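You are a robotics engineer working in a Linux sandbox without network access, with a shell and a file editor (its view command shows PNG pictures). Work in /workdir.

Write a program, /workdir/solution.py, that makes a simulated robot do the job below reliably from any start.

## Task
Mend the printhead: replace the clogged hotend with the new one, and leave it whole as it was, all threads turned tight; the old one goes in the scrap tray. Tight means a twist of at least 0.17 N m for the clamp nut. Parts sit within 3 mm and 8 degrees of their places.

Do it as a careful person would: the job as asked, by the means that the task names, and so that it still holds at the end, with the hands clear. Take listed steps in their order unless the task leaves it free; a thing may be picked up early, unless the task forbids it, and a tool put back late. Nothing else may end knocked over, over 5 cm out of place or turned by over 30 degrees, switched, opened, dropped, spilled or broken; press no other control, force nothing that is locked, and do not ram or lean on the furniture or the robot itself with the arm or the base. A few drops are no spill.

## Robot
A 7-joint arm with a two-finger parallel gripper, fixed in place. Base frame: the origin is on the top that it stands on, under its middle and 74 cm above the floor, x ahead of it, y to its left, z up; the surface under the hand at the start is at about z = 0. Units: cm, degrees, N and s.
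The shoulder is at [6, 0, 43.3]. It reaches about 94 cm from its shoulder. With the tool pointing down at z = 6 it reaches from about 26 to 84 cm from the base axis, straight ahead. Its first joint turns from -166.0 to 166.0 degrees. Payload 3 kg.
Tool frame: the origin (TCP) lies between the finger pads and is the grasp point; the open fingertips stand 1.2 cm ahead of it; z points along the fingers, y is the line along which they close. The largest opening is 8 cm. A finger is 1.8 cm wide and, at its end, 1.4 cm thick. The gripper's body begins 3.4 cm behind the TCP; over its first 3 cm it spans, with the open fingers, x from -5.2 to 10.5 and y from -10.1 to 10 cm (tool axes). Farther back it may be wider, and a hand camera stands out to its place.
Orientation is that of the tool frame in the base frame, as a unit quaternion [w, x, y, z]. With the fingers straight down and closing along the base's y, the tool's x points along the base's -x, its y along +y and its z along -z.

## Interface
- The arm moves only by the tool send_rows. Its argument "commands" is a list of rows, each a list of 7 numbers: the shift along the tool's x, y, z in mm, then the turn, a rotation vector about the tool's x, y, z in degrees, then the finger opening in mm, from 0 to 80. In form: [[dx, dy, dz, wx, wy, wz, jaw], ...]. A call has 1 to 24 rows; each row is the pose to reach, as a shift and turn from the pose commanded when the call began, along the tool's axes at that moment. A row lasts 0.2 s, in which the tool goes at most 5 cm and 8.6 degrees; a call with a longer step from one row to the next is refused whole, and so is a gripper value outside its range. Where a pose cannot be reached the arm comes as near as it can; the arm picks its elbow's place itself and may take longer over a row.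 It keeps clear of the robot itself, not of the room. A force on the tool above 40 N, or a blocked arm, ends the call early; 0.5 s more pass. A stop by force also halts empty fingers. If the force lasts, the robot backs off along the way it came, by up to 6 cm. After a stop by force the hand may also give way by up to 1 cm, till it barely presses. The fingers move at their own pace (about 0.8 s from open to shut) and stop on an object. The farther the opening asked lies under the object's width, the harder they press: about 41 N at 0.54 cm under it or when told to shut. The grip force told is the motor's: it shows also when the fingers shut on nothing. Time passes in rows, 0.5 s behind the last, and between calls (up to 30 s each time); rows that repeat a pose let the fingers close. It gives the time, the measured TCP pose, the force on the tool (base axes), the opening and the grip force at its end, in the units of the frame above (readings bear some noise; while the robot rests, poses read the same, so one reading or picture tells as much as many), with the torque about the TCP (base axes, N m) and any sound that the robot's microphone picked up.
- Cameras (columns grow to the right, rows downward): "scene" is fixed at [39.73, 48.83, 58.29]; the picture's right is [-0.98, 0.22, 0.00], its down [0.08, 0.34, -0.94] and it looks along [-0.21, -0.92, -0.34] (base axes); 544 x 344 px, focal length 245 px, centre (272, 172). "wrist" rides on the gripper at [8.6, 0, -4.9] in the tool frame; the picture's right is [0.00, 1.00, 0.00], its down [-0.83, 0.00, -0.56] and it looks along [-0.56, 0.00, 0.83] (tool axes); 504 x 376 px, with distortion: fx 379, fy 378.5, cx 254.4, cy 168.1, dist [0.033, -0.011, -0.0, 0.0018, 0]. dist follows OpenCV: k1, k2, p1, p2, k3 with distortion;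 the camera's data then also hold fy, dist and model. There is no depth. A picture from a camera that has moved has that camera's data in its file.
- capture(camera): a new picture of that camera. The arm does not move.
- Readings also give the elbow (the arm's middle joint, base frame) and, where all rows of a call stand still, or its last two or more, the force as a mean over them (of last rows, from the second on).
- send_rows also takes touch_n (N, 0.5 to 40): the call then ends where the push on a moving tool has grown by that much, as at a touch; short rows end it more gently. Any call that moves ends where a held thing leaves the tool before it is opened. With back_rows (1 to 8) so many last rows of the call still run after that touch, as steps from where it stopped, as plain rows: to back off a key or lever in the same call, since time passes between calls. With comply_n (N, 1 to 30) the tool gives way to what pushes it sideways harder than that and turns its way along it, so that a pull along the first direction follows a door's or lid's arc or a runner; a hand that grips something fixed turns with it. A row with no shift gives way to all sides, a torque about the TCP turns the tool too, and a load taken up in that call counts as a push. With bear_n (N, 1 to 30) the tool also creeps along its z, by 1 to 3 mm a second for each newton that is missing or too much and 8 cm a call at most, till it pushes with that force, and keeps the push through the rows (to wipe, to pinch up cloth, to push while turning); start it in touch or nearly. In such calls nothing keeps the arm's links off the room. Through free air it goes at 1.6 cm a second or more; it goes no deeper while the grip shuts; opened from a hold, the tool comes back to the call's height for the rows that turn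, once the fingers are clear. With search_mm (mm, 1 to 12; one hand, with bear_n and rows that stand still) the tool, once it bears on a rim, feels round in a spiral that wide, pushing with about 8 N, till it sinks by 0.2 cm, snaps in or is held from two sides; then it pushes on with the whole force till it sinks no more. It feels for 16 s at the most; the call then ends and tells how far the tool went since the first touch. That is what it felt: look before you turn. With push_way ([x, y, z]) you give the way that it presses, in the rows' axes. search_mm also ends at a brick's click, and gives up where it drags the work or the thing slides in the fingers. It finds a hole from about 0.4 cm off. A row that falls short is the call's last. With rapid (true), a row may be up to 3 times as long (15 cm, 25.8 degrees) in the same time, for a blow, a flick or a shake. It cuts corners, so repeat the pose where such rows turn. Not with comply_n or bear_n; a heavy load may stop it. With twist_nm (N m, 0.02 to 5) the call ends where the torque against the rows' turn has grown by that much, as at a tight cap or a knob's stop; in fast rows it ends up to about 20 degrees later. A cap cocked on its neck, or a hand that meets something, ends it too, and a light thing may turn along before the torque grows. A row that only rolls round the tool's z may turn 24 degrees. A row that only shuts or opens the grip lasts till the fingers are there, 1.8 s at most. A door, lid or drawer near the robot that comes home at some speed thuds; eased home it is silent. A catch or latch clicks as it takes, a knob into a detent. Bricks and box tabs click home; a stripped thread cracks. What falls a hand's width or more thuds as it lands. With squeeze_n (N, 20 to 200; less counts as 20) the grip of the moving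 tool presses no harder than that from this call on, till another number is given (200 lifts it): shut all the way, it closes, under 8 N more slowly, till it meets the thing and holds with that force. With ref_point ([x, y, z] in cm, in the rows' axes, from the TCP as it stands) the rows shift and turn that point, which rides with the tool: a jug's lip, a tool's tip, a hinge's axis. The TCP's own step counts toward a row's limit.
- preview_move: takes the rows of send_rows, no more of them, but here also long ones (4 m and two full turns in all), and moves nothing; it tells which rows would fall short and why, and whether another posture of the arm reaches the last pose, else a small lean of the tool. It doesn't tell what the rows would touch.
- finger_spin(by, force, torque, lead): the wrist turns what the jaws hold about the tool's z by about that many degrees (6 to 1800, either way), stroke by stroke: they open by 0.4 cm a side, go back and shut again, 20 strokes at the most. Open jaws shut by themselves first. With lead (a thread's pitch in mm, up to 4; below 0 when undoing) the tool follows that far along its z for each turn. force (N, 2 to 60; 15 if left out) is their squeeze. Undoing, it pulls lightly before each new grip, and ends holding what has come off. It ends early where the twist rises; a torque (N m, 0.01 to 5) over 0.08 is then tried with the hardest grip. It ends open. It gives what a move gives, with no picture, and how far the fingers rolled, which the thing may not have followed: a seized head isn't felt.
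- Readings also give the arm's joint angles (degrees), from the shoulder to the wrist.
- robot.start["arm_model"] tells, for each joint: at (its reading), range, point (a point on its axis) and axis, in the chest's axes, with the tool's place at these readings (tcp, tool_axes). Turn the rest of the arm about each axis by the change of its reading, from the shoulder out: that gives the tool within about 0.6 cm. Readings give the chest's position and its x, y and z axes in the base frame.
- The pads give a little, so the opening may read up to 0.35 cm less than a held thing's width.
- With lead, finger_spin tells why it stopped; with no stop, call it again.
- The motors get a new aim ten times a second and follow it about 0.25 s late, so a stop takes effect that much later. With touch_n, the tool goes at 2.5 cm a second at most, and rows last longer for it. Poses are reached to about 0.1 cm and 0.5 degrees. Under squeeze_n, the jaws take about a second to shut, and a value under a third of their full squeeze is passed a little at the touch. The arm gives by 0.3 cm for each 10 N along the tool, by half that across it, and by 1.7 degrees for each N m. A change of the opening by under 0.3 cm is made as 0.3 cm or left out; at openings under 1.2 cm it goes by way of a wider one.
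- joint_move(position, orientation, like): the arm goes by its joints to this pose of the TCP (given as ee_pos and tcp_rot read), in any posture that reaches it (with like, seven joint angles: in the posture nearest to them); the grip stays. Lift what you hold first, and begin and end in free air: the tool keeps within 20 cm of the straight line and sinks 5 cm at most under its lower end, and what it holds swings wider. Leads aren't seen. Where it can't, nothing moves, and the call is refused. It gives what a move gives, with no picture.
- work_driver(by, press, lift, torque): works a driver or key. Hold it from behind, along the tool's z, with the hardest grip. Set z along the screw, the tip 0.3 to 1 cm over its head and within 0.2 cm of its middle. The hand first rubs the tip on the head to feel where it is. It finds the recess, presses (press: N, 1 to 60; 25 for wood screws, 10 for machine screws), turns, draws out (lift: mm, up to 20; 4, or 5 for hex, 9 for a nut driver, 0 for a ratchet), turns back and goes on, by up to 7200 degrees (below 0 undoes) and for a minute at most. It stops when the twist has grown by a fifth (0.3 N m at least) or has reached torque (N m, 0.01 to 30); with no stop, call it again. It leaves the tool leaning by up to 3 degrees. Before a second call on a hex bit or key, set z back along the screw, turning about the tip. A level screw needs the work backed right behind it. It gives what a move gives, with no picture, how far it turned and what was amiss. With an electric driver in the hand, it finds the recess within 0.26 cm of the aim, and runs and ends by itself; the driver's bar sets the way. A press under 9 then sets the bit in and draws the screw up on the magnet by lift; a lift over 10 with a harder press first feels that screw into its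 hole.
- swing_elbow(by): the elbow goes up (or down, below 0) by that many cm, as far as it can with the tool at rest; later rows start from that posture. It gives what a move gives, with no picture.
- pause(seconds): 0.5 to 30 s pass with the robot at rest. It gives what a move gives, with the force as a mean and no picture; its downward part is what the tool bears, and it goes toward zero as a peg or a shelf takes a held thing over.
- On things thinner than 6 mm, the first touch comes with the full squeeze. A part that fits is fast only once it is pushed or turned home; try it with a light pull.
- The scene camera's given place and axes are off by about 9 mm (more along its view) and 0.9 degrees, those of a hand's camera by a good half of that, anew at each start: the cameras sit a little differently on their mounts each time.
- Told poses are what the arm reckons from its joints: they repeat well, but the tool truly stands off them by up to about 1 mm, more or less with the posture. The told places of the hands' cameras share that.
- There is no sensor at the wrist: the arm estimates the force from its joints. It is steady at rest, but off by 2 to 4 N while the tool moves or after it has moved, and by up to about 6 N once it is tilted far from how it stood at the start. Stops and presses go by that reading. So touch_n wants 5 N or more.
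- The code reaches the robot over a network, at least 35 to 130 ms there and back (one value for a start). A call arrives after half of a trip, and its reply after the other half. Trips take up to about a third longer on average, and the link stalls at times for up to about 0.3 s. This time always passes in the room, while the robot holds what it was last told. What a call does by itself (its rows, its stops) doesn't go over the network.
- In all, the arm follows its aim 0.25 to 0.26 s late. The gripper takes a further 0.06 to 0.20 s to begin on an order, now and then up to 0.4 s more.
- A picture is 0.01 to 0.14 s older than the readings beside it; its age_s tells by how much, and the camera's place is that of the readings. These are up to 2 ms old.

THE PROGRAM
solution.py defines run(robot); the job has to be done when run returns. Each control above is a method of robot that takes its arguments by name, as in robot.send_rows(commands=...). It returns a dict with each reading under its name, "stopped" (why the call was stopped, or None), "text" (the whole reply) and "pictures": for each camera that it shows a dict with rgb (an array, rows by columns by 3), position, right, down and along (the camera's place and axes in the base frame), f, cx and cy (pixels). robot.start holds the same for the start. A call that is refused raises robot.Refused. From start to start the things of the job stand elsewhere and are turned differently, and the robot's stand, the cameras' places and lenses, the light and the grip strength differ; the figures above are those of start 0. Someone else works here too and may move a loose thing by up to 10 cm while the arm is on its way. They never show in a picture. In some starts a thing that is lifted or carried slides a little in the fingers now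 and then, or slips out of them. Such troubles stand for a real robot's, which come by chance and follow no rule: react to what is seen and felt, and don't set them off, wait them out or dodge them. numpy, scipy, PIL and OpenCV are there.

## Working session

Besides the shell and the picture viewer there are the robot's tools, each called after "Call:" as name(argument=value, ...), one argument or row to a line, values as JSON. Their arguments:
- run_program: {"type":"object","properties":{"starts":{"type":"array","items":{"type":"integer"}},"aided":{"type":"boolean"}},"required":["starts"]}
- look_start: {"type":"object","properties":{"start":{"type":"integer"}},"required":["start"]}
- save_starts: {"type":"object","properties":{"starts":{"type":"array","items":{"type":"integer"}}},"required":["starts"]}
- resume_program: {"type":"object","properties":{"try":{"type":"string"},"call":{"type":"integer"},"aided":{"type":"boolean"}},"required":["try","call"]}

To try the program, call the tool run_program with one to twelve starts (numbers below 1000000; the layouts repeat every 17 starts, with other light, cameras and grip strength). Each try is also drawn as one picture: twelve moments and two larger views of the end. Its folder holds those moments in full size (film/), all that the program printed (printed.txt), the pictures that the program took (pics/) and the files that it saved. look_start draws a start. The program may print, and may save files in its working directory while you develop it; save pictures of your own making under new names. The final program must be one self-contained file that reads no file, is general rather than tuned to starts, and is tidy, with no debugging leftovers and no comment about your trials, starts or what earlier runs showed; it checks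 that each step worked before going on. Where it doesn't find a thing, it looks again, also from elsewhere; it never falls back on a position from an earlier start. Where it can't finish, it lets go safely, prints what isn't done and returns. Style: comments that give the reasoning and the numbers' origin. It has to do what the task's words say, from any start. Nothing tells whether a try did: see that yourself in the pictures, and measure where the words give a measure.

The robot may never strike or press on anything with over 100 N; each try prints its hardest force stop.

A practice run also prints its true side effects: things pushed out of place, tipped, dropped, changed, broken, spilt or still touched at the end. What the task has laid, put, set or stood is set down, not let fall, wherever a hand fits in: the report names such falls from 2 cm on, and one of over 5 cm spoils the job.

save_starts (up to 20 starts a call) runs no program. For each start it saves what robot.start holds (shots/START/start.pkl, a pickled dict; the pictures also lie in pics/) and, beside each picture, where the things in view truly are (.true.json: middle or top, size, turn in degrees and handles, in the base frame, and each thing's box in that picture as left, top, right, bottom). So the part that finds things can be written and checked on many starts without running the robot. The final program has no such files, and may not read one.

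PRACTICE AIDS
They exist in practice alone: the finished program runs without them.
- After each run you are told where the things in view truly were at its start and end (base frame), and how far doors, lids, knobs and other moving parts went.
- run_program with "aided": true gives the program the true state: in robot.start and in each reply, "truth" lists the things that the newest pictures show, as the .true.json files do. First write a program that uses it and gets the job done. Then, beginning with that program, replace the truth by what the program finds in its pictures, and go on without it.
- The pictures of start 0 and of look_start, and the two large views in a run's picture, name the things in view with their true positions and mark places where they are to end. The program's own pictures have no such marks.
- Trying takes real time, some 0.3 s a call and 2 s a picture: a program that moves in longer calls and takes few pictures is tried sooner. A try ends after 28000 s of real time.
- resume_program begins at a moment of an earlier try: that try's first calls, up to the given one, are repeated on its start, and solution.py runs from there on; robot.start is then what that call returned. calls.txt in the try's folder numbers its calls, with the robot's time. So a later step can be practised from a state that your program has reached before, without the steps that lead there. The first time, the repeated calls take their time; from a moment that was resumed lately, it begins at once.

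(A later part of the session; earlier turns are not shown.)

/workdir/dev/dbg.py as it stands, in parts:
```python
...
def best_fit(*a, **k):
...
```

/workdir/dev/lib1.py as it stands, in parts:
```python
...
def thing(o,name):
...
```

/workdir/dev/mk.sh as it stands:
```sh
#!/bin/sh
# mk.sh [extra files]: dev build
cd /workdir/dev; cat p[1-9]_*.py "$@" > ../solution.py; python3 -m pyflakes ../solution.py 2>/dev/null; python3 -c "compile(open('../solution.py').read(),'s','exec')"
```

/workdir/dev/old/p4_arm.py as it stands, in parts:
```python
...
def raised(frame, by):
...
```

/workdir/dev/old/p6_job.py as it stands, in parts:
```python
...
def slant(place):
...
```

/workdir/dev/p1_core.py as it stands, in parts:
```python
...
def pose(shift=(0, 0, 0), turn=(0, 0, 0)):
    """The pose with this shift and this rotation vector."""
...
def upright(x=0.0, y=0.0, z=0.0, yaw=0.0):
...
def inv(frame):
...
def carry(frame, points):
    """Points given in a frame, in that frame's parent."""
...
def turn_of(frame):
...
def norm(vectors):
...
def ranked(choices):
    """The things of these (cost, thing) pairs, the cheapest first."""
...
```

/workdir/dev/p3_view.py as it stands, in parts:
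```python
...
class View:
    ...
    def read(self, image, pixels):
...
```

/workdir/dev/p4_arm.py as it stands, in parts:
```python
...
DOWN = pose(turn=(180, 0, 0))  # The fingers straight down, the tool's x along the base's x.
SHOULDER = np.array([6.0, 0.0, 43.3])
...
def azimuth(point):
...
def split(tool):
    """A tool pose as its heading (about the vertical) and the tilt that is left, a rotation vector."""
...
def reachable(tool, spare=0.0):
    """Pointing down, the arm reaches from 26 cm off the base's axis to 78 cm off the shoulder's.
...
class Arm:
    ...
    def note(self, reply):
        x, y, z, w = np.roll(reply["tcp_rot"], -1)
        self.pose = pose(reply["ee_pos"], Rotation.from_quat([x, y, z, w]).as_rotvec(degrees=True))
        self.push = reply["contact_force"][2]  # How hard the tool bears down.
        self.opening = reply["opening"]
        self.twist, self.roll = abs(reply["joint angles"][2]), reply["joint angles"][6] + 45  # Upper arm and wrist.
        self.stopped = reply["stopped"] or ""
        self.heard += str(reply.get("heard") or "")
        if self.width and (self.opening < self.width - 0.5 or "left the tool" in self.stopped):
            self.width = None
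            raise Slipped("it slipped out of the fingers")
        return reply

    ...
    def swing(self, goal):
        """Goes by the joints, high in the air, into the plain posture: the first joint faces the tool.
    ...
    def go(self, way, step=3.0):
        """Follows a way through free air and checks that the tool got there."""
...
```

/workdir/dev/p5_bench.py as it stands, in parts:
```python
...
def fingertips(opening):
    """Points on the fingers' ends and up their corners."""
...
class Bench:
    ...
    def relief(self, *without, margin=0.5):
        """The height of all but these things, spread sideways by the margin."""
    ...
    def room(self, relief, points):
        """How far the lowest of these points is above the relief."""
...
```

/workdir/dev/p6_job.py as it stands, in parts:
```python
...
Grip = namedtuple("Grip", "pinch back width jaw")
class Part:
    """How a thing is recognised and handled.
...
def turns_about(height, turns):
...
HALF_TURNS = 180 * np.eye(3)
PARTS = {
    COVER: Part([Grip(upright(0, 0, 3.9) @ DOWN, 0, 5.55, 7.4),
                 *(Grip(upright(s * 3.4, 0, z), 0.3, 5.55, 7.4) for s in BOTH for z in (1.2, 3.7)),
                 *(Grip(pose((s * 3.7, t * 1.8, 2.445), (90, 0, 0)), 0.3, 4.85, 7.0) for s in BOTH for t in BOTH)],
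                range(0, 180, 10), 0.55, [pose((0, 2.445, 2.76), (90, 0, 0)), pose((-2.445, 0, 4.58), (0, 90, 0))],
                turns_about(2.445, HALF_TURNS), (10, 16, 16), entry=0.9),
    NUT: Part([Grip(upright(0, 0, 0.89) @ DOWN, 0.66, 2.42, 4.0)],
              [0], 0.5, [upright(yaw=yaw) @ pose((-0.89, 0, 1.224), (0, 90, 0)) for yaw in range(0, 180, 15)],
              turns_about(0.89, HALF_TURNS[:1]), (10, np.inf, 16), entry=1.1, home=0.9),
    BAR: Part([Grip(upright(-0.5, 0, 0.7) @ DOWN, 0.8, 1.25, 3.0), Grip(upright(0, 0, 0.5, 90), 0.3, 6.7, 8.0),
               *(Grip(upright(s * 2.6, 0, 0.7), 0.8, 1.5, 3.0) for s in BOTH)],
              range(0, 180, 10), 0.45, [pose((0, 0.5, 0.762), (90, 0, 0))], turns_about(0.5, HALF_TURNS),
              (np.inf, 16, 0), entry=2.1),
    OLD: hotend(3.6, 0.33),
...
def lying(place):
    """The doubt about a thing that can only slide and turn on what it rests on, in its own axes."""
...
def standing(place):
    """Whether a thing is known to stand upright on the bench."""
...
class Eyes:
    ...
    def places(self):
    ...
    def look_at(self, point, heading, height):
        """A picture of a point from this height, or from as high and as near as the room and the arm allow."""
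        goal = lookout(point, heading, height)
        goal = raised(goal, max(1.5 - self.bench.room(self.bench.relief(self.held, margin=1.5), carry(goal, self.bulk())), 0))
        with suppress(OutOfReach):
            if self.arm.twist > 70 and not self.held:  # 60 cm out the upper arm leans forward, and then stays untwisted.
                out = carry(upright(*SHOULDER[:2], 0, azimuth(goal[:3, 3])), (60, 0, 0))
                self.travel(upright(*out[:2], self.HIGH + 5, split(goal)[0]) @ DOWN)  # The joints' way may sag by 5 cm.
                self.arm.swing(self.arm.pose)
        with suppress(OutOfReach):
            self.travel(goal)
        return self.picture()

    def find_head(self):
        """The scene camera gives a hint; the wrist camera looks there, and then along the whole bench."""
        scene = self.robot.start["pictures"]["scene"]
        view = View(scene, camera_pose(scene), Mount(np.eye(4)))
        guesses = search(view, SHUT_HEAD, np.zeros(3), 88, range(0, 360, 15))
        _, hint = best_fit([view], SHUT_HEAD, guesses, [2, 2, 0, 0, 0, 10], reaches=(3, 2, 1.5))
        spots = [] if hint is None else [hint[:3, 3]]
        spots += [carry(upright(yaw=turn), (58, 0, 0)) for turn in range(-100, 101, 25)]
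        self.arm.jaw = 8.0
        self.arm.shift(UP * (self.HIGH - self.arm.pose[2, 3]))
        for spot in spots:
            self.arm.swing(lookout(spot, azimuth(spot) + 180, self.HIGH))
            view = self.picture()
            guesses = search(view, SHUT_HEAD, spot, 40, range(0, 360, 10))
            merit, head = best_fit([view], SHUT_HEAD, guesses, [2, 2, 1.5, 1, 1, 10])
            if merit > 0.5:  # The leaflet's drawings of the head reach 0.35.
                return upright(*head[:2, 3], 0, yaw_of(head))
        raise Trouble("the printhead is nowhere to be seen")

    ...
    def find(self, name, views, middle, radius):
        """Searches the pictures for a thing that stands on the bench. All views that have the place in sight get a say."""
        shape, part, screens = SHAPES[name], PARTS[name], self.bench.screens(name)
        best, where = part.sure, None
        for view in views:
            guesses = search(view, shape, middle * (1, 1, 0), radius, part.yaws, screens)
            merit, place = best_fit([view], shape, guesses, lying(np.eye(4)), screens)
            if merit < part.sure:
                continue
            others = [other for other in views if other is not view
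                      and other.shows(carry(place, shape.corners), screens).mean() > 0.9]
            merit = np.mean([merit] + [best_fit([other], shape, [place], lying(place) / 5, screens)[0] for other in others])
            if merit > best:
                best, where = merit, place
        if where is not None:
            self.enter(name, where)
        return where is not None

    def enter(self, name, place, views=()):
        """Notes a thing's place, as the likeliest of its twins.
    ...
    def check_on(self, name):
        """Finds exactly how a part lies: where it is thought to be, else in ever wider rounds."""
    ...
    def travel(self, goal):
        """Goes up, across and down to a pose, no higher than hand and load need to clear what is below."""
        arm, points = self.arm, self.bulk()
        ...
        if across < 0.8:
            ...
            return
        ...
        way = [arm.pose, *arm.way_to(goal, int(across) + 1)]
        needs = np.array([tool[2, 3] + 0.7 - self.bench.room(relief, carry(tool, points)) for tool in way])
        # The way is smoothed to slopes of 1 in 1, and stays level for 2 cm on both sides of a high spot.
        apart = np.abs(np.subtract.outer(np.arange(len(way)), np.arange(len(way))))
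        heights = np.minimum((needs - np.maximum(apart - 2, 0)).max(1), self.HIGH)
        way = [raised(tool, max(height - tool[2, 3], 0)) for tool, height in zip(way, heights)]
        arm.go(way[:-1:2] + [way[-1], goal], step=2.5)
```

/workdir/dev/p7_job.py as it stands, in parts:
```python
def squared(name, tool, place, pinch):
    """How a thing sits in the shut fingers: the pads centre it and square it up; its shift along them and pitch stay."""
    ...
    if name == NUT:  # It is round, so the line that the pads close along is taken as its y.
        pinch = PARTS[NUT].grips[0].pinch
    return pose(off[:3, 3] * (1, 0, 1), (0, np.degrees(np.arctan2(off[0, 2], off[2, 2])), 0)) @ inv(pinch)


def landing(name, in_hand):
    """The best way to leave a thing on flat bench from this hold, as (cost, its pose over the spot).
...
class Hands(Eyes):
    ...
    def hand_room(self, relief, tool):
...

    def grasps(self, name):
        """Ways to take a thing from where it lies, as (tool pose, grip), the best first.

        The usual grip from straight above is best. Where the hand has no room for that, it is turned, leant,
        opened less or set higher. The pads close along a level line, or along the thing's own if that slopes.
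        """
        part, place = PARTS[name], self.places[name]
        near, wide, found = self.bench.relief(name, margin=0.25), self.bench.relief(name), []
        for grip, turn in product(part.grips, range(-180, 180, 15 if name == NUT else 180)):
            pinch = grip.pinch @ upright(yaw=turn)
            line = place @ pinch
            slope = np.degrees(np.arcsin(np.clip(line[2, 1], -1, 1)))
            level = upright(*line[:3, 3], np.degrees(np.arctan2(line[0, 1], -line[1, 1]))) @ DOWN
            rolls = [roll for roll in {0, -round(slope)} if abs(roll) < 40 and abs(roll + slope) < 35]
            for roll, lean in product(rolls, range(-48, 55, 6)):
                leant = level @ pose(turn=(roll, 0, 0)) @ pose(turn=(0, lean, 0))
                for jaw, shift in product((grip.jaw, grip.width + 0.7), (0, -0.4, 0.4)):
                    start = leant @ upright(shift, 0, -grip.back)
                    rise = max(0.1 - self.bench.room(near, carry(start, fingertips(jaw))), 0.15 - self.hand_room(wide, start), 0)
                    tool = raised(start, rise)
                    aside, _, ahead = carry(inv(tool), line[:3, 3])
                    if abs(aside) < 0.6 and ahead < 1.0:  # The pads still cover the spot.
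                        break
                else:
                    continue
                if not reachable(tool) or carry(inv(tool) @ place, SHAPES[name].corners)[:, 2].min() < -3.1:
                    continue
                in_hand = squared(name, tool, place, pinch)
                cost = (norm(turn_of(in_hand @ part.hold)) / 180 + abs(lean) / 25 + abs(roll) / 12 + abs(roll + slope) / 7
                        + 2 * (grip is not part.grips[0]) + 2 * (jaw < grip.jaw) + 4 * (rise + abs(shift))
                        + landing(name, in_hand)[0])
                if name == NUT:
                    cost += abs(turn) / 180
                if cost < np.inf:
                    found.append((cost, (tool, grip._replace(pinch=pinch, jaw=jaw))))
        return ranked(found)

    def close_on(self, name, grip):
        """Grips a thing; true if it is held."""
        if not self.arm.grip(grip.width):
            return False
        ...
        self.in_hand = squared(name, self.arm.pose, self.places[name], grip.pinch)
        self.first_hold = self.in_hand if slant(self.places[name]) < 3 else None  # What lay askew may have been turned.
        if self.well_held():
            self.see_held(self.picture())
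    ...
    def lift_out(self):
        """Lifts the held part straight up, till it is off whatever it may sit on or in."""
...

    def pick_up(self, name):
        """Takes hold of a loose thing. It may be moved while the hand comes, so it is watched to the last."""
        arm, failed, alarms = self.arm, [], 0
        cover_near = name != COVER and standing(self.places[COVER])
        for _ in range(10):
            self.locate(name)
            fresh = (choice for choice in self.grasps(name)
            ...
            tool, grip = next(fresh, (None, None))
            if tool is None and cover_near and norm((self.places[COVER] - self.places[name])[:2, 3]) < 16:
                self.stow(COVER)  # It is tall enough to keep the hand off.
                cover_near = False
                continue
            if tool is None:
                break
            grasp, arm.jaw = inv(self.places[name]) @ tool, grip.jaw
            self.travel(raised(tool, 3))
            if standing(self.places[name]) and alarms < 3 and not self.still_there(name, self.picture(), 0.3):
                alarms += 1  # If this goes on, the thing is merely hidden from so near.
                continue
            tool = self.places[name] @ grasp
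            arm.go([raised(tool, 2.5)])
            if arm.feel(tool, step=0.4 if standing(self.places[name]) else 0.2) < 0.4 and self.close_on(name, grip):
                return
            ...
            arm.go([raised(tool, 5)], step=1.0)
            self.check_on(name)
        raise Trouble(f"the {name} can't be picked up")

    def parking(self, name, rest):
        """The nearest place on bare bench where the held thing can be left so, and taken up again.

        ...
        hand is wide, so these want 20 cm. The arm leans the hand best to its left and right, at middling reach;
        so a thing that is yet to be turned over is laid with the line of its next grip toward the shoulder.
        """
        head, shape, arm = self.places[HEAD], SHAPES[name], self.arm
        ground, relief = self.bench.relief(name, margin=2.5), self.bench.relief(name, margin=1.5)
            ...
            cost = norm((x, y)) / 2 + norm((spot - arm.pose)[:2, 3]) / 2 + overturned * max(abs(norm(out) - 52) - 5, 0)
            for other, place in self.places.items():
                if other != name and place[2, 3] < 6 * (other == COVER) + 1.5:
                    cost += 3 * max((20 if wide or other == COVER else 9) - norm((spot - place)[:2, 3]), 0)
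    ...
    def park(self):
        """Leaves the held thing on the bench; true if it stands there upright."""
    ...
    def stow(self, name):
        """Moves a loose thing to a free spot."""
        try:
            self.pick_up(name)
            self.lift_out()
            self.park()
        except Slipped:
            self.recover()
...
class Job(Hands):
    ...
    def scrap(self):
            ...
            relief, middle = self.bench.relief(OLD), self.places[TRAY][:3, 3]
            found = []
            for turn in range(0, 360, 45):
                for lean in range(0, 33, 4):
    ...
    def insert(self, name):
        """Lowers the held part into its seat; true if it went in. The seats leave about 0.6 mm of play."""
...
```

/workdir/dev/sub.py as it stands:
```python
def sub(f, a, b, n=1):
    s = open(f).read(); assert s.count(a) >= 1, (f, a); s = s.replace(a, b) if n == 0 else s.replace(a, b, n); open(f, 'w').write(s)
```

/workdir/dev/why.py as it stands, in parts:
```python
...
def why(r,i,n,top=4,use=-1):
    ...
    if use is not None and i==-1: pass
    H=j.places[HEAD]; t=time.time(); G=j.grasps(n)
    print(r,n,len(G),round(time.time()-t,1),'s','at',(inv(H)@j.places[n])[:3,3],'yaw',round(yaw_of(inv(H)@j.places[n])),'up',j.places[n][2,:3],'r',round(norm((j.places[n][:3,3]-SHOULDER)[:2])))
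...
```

```bash
cd /workdir/runs && ls 027_start100/pics | tail -8; python3 -c "
import cv2,glob
fs=sorted(glob.glob('027_start100/pics/*wrist.png'))[-2:]
print(fs)
import numpy as np
ims=[cv2.resize(cv2.imread(f),None,fx=1.3,fy=1.3) for f in fs]
cv2.imwrite('/workdir/pics/m.png',np.hstack(ims))
"
```

```text
088_wrist.json
088_wrist.png
094_wrist.json
094_wrist.png
['027_start100/pics/088_wrist.png', '027_start100/pics/094_wrist.png']
```

View /workdir/pics/m.png

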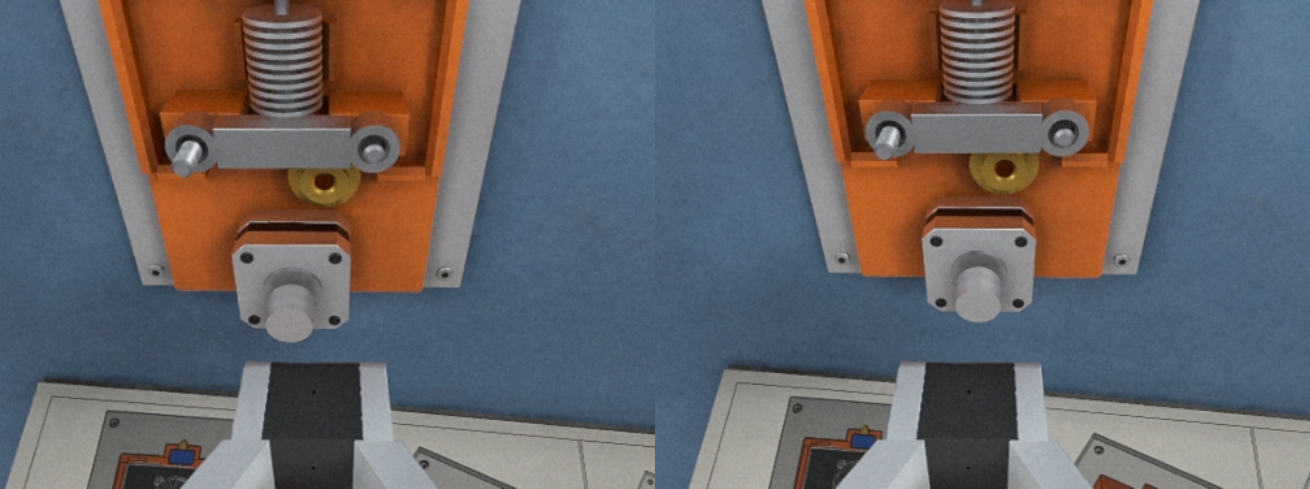

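```bash
cd /workdir/dev && mkdir -p old3 && cp p[1-7]_*.py old3/ && cat > /tmp/e.py <<'EOF'
import sys; sys.path.insert(0,'/workdir/dev')
from sub import sub
# 1 carry low
sub('p6_job.py','''        needs = np.array([tool[2, 3] + 0.7 - self.bench.room(relief, carry(tool, points)) for tool in way])
''','''        needs = np.array([tool[2, 3] + 0.7 - self.bench.room(relief, carry(tool, points)) for tool in way])
        if self.held:  # A load goes low, so that it can't fall far.
            ends = np.array([arm.pose[2, 3], goal[2, 3]])
            way = [raised(tool, ends.min() - tool[2, 3]) for tool in way]
            needs[[0, -1]] = np.maximum(needs[[0, -1]], ends)
''')
# 5 toil, 8 grips
sub('p6_job.py','''turns_about(2.445, HALF_TURNS), (10, 16, 16), entry=0.9),
    NUT: Part([Grip(upright(0, 0, 0.89) @ DOWN, 0.66, 2.42, 4.0)],''','''turns_about(2.445, HALF_TURNS), (10, 25, 25), entry=0.9),
    NUT: Part([Grip(upright(0, 0, 0.89) @ DOWN, 0.66, 2.42, 4.0), Grip(upright(0, 0, 1.2) @ DOWN, 0.9, 2.42, 3.4),
               Grip(upright(0, 0, 0.15) @ DOWN, 0.98, 1.2, 2.2)],''')
sub('p6_job.py','(10, np.inf, 16), entry=1.1','(10, np.inf, 25), entry=1.1')
sub('p6_job.py','''               *(Grip(upright(s * 2.6, 0, 0.7), 0.8, 1.5, 3.0) for s in BOTH)],''','''               Grip(pose((0, 0, 0.5), (90, 0, 0)), 0.8, 1.0, 3.0), *(Grip(upright(s * 2.6, 0, 0.7), 0.8, 1.5, 3.0) for s in BOTH)],''')
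sub('p6_job.py','(np.inf, 16, 0), entry=2.1','(np.inf, 25, 0), entry=2.1')
# 6 posture
sub('p4_arm.py','''        self.twist, self.roll = abs(reply["joint angles"][2]), reply["joint angles"][6] + 45  # Upper arm and wrist.
''','''        _, _, upper_arm, _, forearm, wrist, roll = reply["joint angles"]
        self.twisted = abs(upper_arm) > 70 or abs(forearm) > 100 or wrist < -10  # In the plain posture: 0, 0 and about 45.
        self.roll = roll + 45
''')
sub('p6_job.py','''        with suppress(OutOfReach):
            if self.arm.twist > 70 and not self.held:  # 60 cm out the upper arm leans forward, and then stays untwisted.
                out = carry(upright(*SHOULDER[:2], 0, azimuth(goal[:3, 3])), (60, 0, 0))
                self.travel(upright(*out[:2], self.HIGH + 5, split(goal)[0]) @ DOWN)  # The joints' way may sag by 5 cm.
                self.arm.swing(self.arm.pose)
        with suppress(OutOfReach):
''','''        if self.arm.twisted and not self.held:
            self.untwist(goal)
        with suppress(OutOfReach):
''')
sub('p6_job.py','''    def find_head(self):''','''    def untwist(self, goal):
        """Regains the plain posture on the way to a pose. 60 cm out the upper arm leans forward, which keeps it so."""
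        out = carry(upright(*SHOULDER[:2], 0, azimuth(goal[:3, 3])), (60, 0, 0))
        high = upright(*out[:2], self.HIGH + 5, split(goal)[0]) @ DOWN  # The joints' way may sag by 5 cm.
        with suppress(OutOfReach):
            self.travel(high)
        with suppress(OutOfReach):
            self.arm.go([raised(self.arm.pose, high[2, 3] - self.arm.pose[2, 3])])
            self.arm.swing(high)

    def find_head(self):''')
# 7 find
sub('p6_job.py','''        best, where = part.sure, None
''','''        found = []
''')
sub('p6_job.py','''            merit = np.mean([merit] + [best_fit([other], shape, [place], lying(place) / 5, screens)[0] for other in others])
            if merit > best:
                best, where = merit, place
        if where is not None:
            self.enter(name, where)
        return where is not None
''','''            merits = [merit] + [best_fit([other], shape, [place], lying(place) / 5, screens)[0] for other in others]
            if np.mean(merits) > part.sure:  # What only one view shows may be a drawing on the leaflet.
                found.append((-sum(merits) / (len(merits) + 0.5), place))
        if found:
            self.enter(name, ranked(found)[0])
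        return bool(found)
''')
# 2 grasps
s=open('p7_job.py').read()
a=s.index('    def grasps(self, name):'); b=s.index('    def close_on(')
s=s[:a]+'''    def grasps(self, name):
        """Ways to take a thing from where it lies, as (tool pose, grip), the best first.

        The usual grip from straight above is best. Next come the other grips and a leaning hand; and if there is no
        room for those, a hand that is rolled or turned off the grip's line, so that the shutting pads shove the thing.
        """
        grips, leans = PARTS[name].grips, range(-48, 55, 6)
        if standing(self.places[name]):
            yield from self.fitting(name, grips[:1], [0], [(0, 0)])
        yield from self.fitting(name, grips, leans, [(0, 0)])
        yield from self.fitting(name, grips, leans[::2], [(roll, 0) for roll in (-24, -12, 12, 24)])
        if name != NUT:
            yield from self.fitting(name, grips, leans[::2], list(product((-12, 0, 12), (-20, 20))))

    def fitting(self, name, grips, leans, skews):
        """Those of the grasps that the hand has room for, if need be opened less or set higher, the best first.

        The pads close along a level line, or along the thing's own if that slopes, give or take a (roll, turn) skew.
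        """
        part, place = PARTS[name], self.places[name]
        near, wide, found = self.bench.relief(name, margin=0.25), self.bench.relief(name), []
        for grip, turn in product(grips, range(-180, 180, 15 if name == NUT else 180)):
            pinch = grip.pinch @ upright(yaw=turn)
            line = place @ pinch
            slope = np.degrees(np.arcsin(np.clip(line[2, 1], -1, 1)))
            level = upright(*line[:3, 3], np.degrees(np.arctan2(line[0, 1], -line[1, 1]))) @ DOWN
            for roll, (more, twist), lean in product({0, -round(slope)}, skews, leans):
                roll += more
                if abs(roll) > 40 or abs(roll + slope) > 35:
                    continue
                leant = level @ upright(yaw=twist) @ pose(turn=(roll, 0, 0)) @ pose(turn=(0, lean, 0))
                for jaw, shift in product((grip.jaw, grip.width + 0.7 + abs(twist) / 40), (0, -0.4, 0.4)):
                    start = leant @ upright(shift, 0, -grip.back)
                    rise = max(0.1 - self.bench.room(near, carry(start, fingertips(jaw))), 0.15 - self.hand_room(wide, start), 0)
                    tool = raised(start, rise)
                    aside, _, ahead = carry(inv(tool), line[:3, 3])
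                    if abs(aside) < 0.6 and ahead < 1.0 and jaw <= 8:  # The pads still cover the spot.
                        break
                else:
                    continue
                if not reachable(tool) or carry(inv(tool) @ place, SHAPES[name].corners)[:, 2].min() < -3.1:
                    continue
                in_hand = squared(name, tool, place, pinch)
                cost = (norm(turn_of(in_hand @ part.hold)) / 180 + abs(lean) / 25 + abs(roll) / 12 + abs(roll + slope) / 7
                        + 2 * (grip is not part.grips[0]) + 2 * (jaw < grip.jaw) + 4 * (rise + abs(shift))
                        + landing(name, in_hand)[0])
                if name == NUT:
                    cost += abs(turn) / 180 + 4 * (grip is not part.grips[0])
                if cost < np.inf:
                    found.append((cost, (tool, grip._replace(pinch=pinch, jaw=jaw))))
        return ranked(found)

'''+s[b:]
open('p7_job.py','w').write(s)
sub('p7_job.py','''        pinch = PARTS[NUT].grips[0].pinch
''','''        pinch = pose(pinch[:3, 3]) @ DOWN
''')
sub('p7_job.py','''        self.first_hold = self.in_hand if slant(self.places[name]) < 3 else None  # What lay askew may have been turned.
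''','''        # What lay askew to the bench or to the pads may have been turned any way.
        square = slant(self.places[name]) < 3 and abs(self.arm.pose[:3, 1] @ (self.places[name] @ grip.pinch)[:3, 1]) > 0.99
        self.first_hold = self.in_hand if square else None
''')
# 3 neighbours
sub('p7_job.py','''    def pick_up(self, name):
        """Takes hold of a loose thing. It may be moved while the hand comes, so it is watched to the last."""
        arm, failed, alarms = self.arm, [], 0
        cover_near = name != COVER and standing(self.places[COVER])
        for _ in range(10):
''','''    def pick_up(self, name, movable=(COVER, NUT, BAR, NEW)):
        """Takes hold of a loose thing. It may be moved while the hand comes, so it is watched to the last.

        If there is no way to grip it, one of the movable parts may be in the way; the tall cover from farther off.
        """
        arm, failed, alarms = self.arm, [], 0
        for _ in range(12):
''')
sub('p7_job.py','''            if tool is None and cover_near and norm((self.places[COVER] - self.places[name])[:2, 3]) < 16:
                self.stow(COVER)  # It is tall enough to keep the hand off.
                cover_near = False
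                continue
            if tool is None:
                break
''','''            if tool is None:
                near = [other for other in movable if other != name and standing(self.places[other])
                        and norm((self.places[other] - self.places[name])[:2, 3]) < (16 if other == COVER else 9)]
                if not near:
                    break
                self.stow(near[-1])
                self.check_on(name)
                movable, failed = [other for other in movable if other != near[-1]], []
                continue
''')
sub('p7_job.py','''            self.pick_up(name)
            self.lift_out()
            self.park()
        except Slipped:''','''            self.check_on(name)
            self.pick_up(name, movable=())
            self.lift_out()
            self.park()
        except Slipped:''')
# 1b parking: keep the way off the carriage
sub('p7_job.py','''            for other, place in self.places.items():
                if other != name and place[2, 3] < 6''','''            way = np.linspace((x, y), SEATS[name][:2, 3], 20)
            cost += 3 * norm(way[0] - way[-1]) * np.mean((np.abs(way[:, 0]) < 7.5) & (way[:, 1] > -7))
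            for other, place in self.places.items():
                if other != name and place[2, 3] < 6''')
sub('p7_job.py','''        so a thing that is yet to be turned over is laid with the line of its next grip toward the shoulder.
''','''        so a thing that is yet to be turned over is laid with the line of its next grip toward the shoulder.
        The way from its seat should leave the head soon: what falls into the head's nooks is hard to get out.
''')
EOF
python3 /tmp/e.py && sed -i 's/G=j.grasps(n)/import itertools; G=list(itertools.islice(j.grasps(n),top))/' why.py && ./mk.sh && cat > /tmp/t.py <<'EOF'
import sys; sys.path.insert(0,'/workdir/dev')
from why import *
for r,n in (('026_start100',NUT),('026_start107',NEW),('026_start107',OLD),('026_start105',BAR),('026_start106',NUT)):
    why(r,-1,n)
EOF
python3 /tmp/t.py; tail -n 8 ../runs/026_start10[0567]/printed.txt
```

```text
026_start100 clamp nut 4 17.0 s at [-1.18  2.8   2.05] yaw 0 up [-0.01 -0.15  0.99] r 46
   [-0.98  3.38  4.12] -90 [-12.  -0.   0.] roll 94 [0.  0.  1.2] 3.4 0.4 [ 0.01 -0.    1.  ]
   [-0.98  3.38  4.12] 90 [12.  0.  0.] roll -86 [0.  0.  1.2] 3.4 0.4 [-0.01 -0.    1.  ]
   [-0.96  3.38  4.12] -90 [-13.   0.   0.] roll 94 [0.  0.  1.2] 3.4 0.4 [ 0.02 -0.    1.  ]
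   [-0.96  3.38  4.12] 90 [13. -0. -0.] roll -86 [0.  0.  1.2] 3.4 0.4 [-0.02 -0.    1.  ]
026_start107 new hotend 4 0.8 s at [9.41 1.04 0.  ] yaw -8 up [-0.  0.  1.] r 44
   [9.64 1.41 1.96] -98 [-12.  -0.  -0.] roll 110 [0.  0.4 1.1] 3.8 0.0 [ 0. -0.  1.]
   [9.64 1.41 1.96] 82 [12. -0. -0.] roll -70 [0.  0.4 1.1] 3.8 0.0 [ 0. -0.  1.]
   [9.77 2.3  1.96] -98 [-12.  -0.  -0.] roll 109 [0.  1.3 1.1] 3.8 0.0 [ 0. -0.  1.]
   [ 9.29 -0.93  1.96] -98 [-12.  -0.  -0.] roll 113 [ 0.   -1.96  1.1 ] 3.8 0.0 [ 0. -0.  1.]
026_start107 clogged hotend 4 0.2 s at [-27.68   1.7    0.41] yaw -154 up [-0.  0.  1.] r 78
   [-27.43   1.19   2.29] 116 [ -0. -12.  -0.] roll -89 [0.  0.4 1.1] 3.6 0.3 [-0.  0.  1.]
   [-27.4    1.12   2.27] 116 [ -0. -18.   0.] roll -89 [0.  0.4 1.1] 3.6 0.5 [-0.  0.  1.]
   [-27.36   1.05   2.24] 116 [ -0. -24.   0.] roll -89 [0.  0.4 1.1] 3.6 0.6 [-0.  0.  1.]
   [-27.43   1.19   2.29] -64 [-0. 12.  0.] roll 91 [0.  0.4 1.1] 3.6 0.3 [0. 0. 1.]
026_start105 clamp bar 0 2.0 s at [11.59 11.58  0.71] yaw -46 up [0.01 1.   0.04] r 56
026_start106 clamp nut 4 3.0 s at [5.83 2.37 5.18] yaw -169 up [0.   0.01 1.  ] r 50
   [5.83 2.37 6.73] 161 [-0. -0.  0.] roll -143 [0.   0.   0.89] 4.0 0.0 [-0. -0.  1.]
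   [5.83 2.37 6.73] -139 [-0. -0.  0.] roll 157 [0.   0.   0.89] 4.0 0.0 [ 0. -0.  1.]
   [5.83 2.37 6.73] 146 [-0.  0.  0.] roll -128 [0.   0.   0.89] 4.0 0.0 [-0. -0.  1.]
   [5.83 2.37 6.73] -124 [-0.  0.  0.] roll 142 [0.   0.   0.89] 4.0 0.0 [ 0. -0.  1.]
==> ../runs/026_start100/printed.txt <==
plan ['remove:nutc', 'remove:barc']
survey [ 40.   -27.02] 179.84 new [ 17.6  -4.1   0.  -14. ] tray [-28.8   2.1   0.    0.2]
SLIP remove:nutc at [-2.1  1.8  7.5] 
 INSPECT #15 c60 clamp nut True 16 0.62 [-1.2  2.9  2.7] [-0.  -0.2  1. ] TRUE [-1.2  3.   2.9] tilt 180 vs 9
 INSPECT #18 c67 clamp nut True 2 0.59 [-1.1  2.9  2.7] [ 0.  -0.2  1. ] TRUE [-1.2  3.   2.9] tilt 180 vs 9
Stopped, because the clamp nut can't be picked up. Not done: take out the clamp nut; take out the clamp bar; take out the clogged hotend; put in the new hotend; put in the clamp bar; put in the clamp nut; put in the fan cover.
twist [125.9  92.1]

==> ../runs/026_start105/printed.txt <==
plan ['remove:barc', 'remove:hotc']
survey [61.4  16.35] -134.74 new [12.3 -3.7  0.  29.8] tray [ -28.6    2.1    0.  -179.9]
 HELD #11 c39 clamp nut hand [-1.5  0.2  0.4 -0.   0.2 -0. ] first [ 0.1  0.   0.4 -0.   0.2  0. ]
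SLIP remove:barc at [6.9 4.2 7.2] 
 INSPECT #21 c81 clamp bar True 2 0.67 [11.2 11.1  0.6] [-0.   1.   0.2] TRUE [11.3 11.3  0.8] tilt 90 vs 80
Stopped, because the clamp bar can't be picked up. Not done: take out the clamp bar; take out the clogged hotend; put in the new hotend; put in the clamp bar; put in the clamp nut; put in the fan cover.
twist [57.5 60.4]

==> ../runs/026_start106/printed.txt <==
plan ['remove:hotc', 'install:nutc']
survey [27.02 49.96] -89.92 new [13.2 -5.3  0.  31.7] tray [ -28.8    2.2    0.  -179.9]
  STOP remove:nutc/park/go c50 [29.34, 44.17, 6.69] [-2.0, 0.2, 0.1] stopped in row 10: the held thing left the tool; the command
 INSPECT #15 c59 clamp nut False 16 0.32 [5.8 2.4 5.9] [0. 0. 1.] TRUE [12.8 -6.4  1.4] tilt 122 vs 0
 INSPECT #19 c67 clamp nut True 3 0.56 [13.1 -6.2  1. ] [ 1.   0.  -0.3] TRUE [12.8 -6.4  1.4] tilt 122 vs 105
Stopped, because the clamp nut can't be picked up. Not done: take out the clamp nut; take out the clamp bar; take out the clogged hotend; put in the new hotend; put in the clamp bar; put in the clamp nut; put in the fan cover.
twist [72.3 69.2]

==> ../runs/026_start107/printed.txt <==
plan ['install:hotn', 'install:barc']
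survey [54.53 16.24] -135.37 new [ 15.9   2.    0.  -26.3] tray [ -28.7    2.1    0.  -179.8]
  STOP remove:barc/close_on:barc c63 [55.64, 15.99, 5.69] [0.6, -0.8, 2.0] stopped in row 1: the force on the tool passed its limit at 
SLIP install:hotn at [7.2 1.2 8.1] 
 INSPECT #31 c123 new hotend True 2 0.62 [9.4 1.  1.1] [-0.  0.  1.] ok
Stopped, because the new hotend can't be picked up. Not done: put in the new hotend; put in the clamp bar; put in the clamp nut; put in the fan cover.
twist [74.2 67.1]
```

```bash
cd /workdir/dev && sed -i 's/^SALT, COUNT = .*/SALT, COUNT = 1, 2/' slip.py && ./mk.sh dbg.py slip.py
```

```text
(no output)
```

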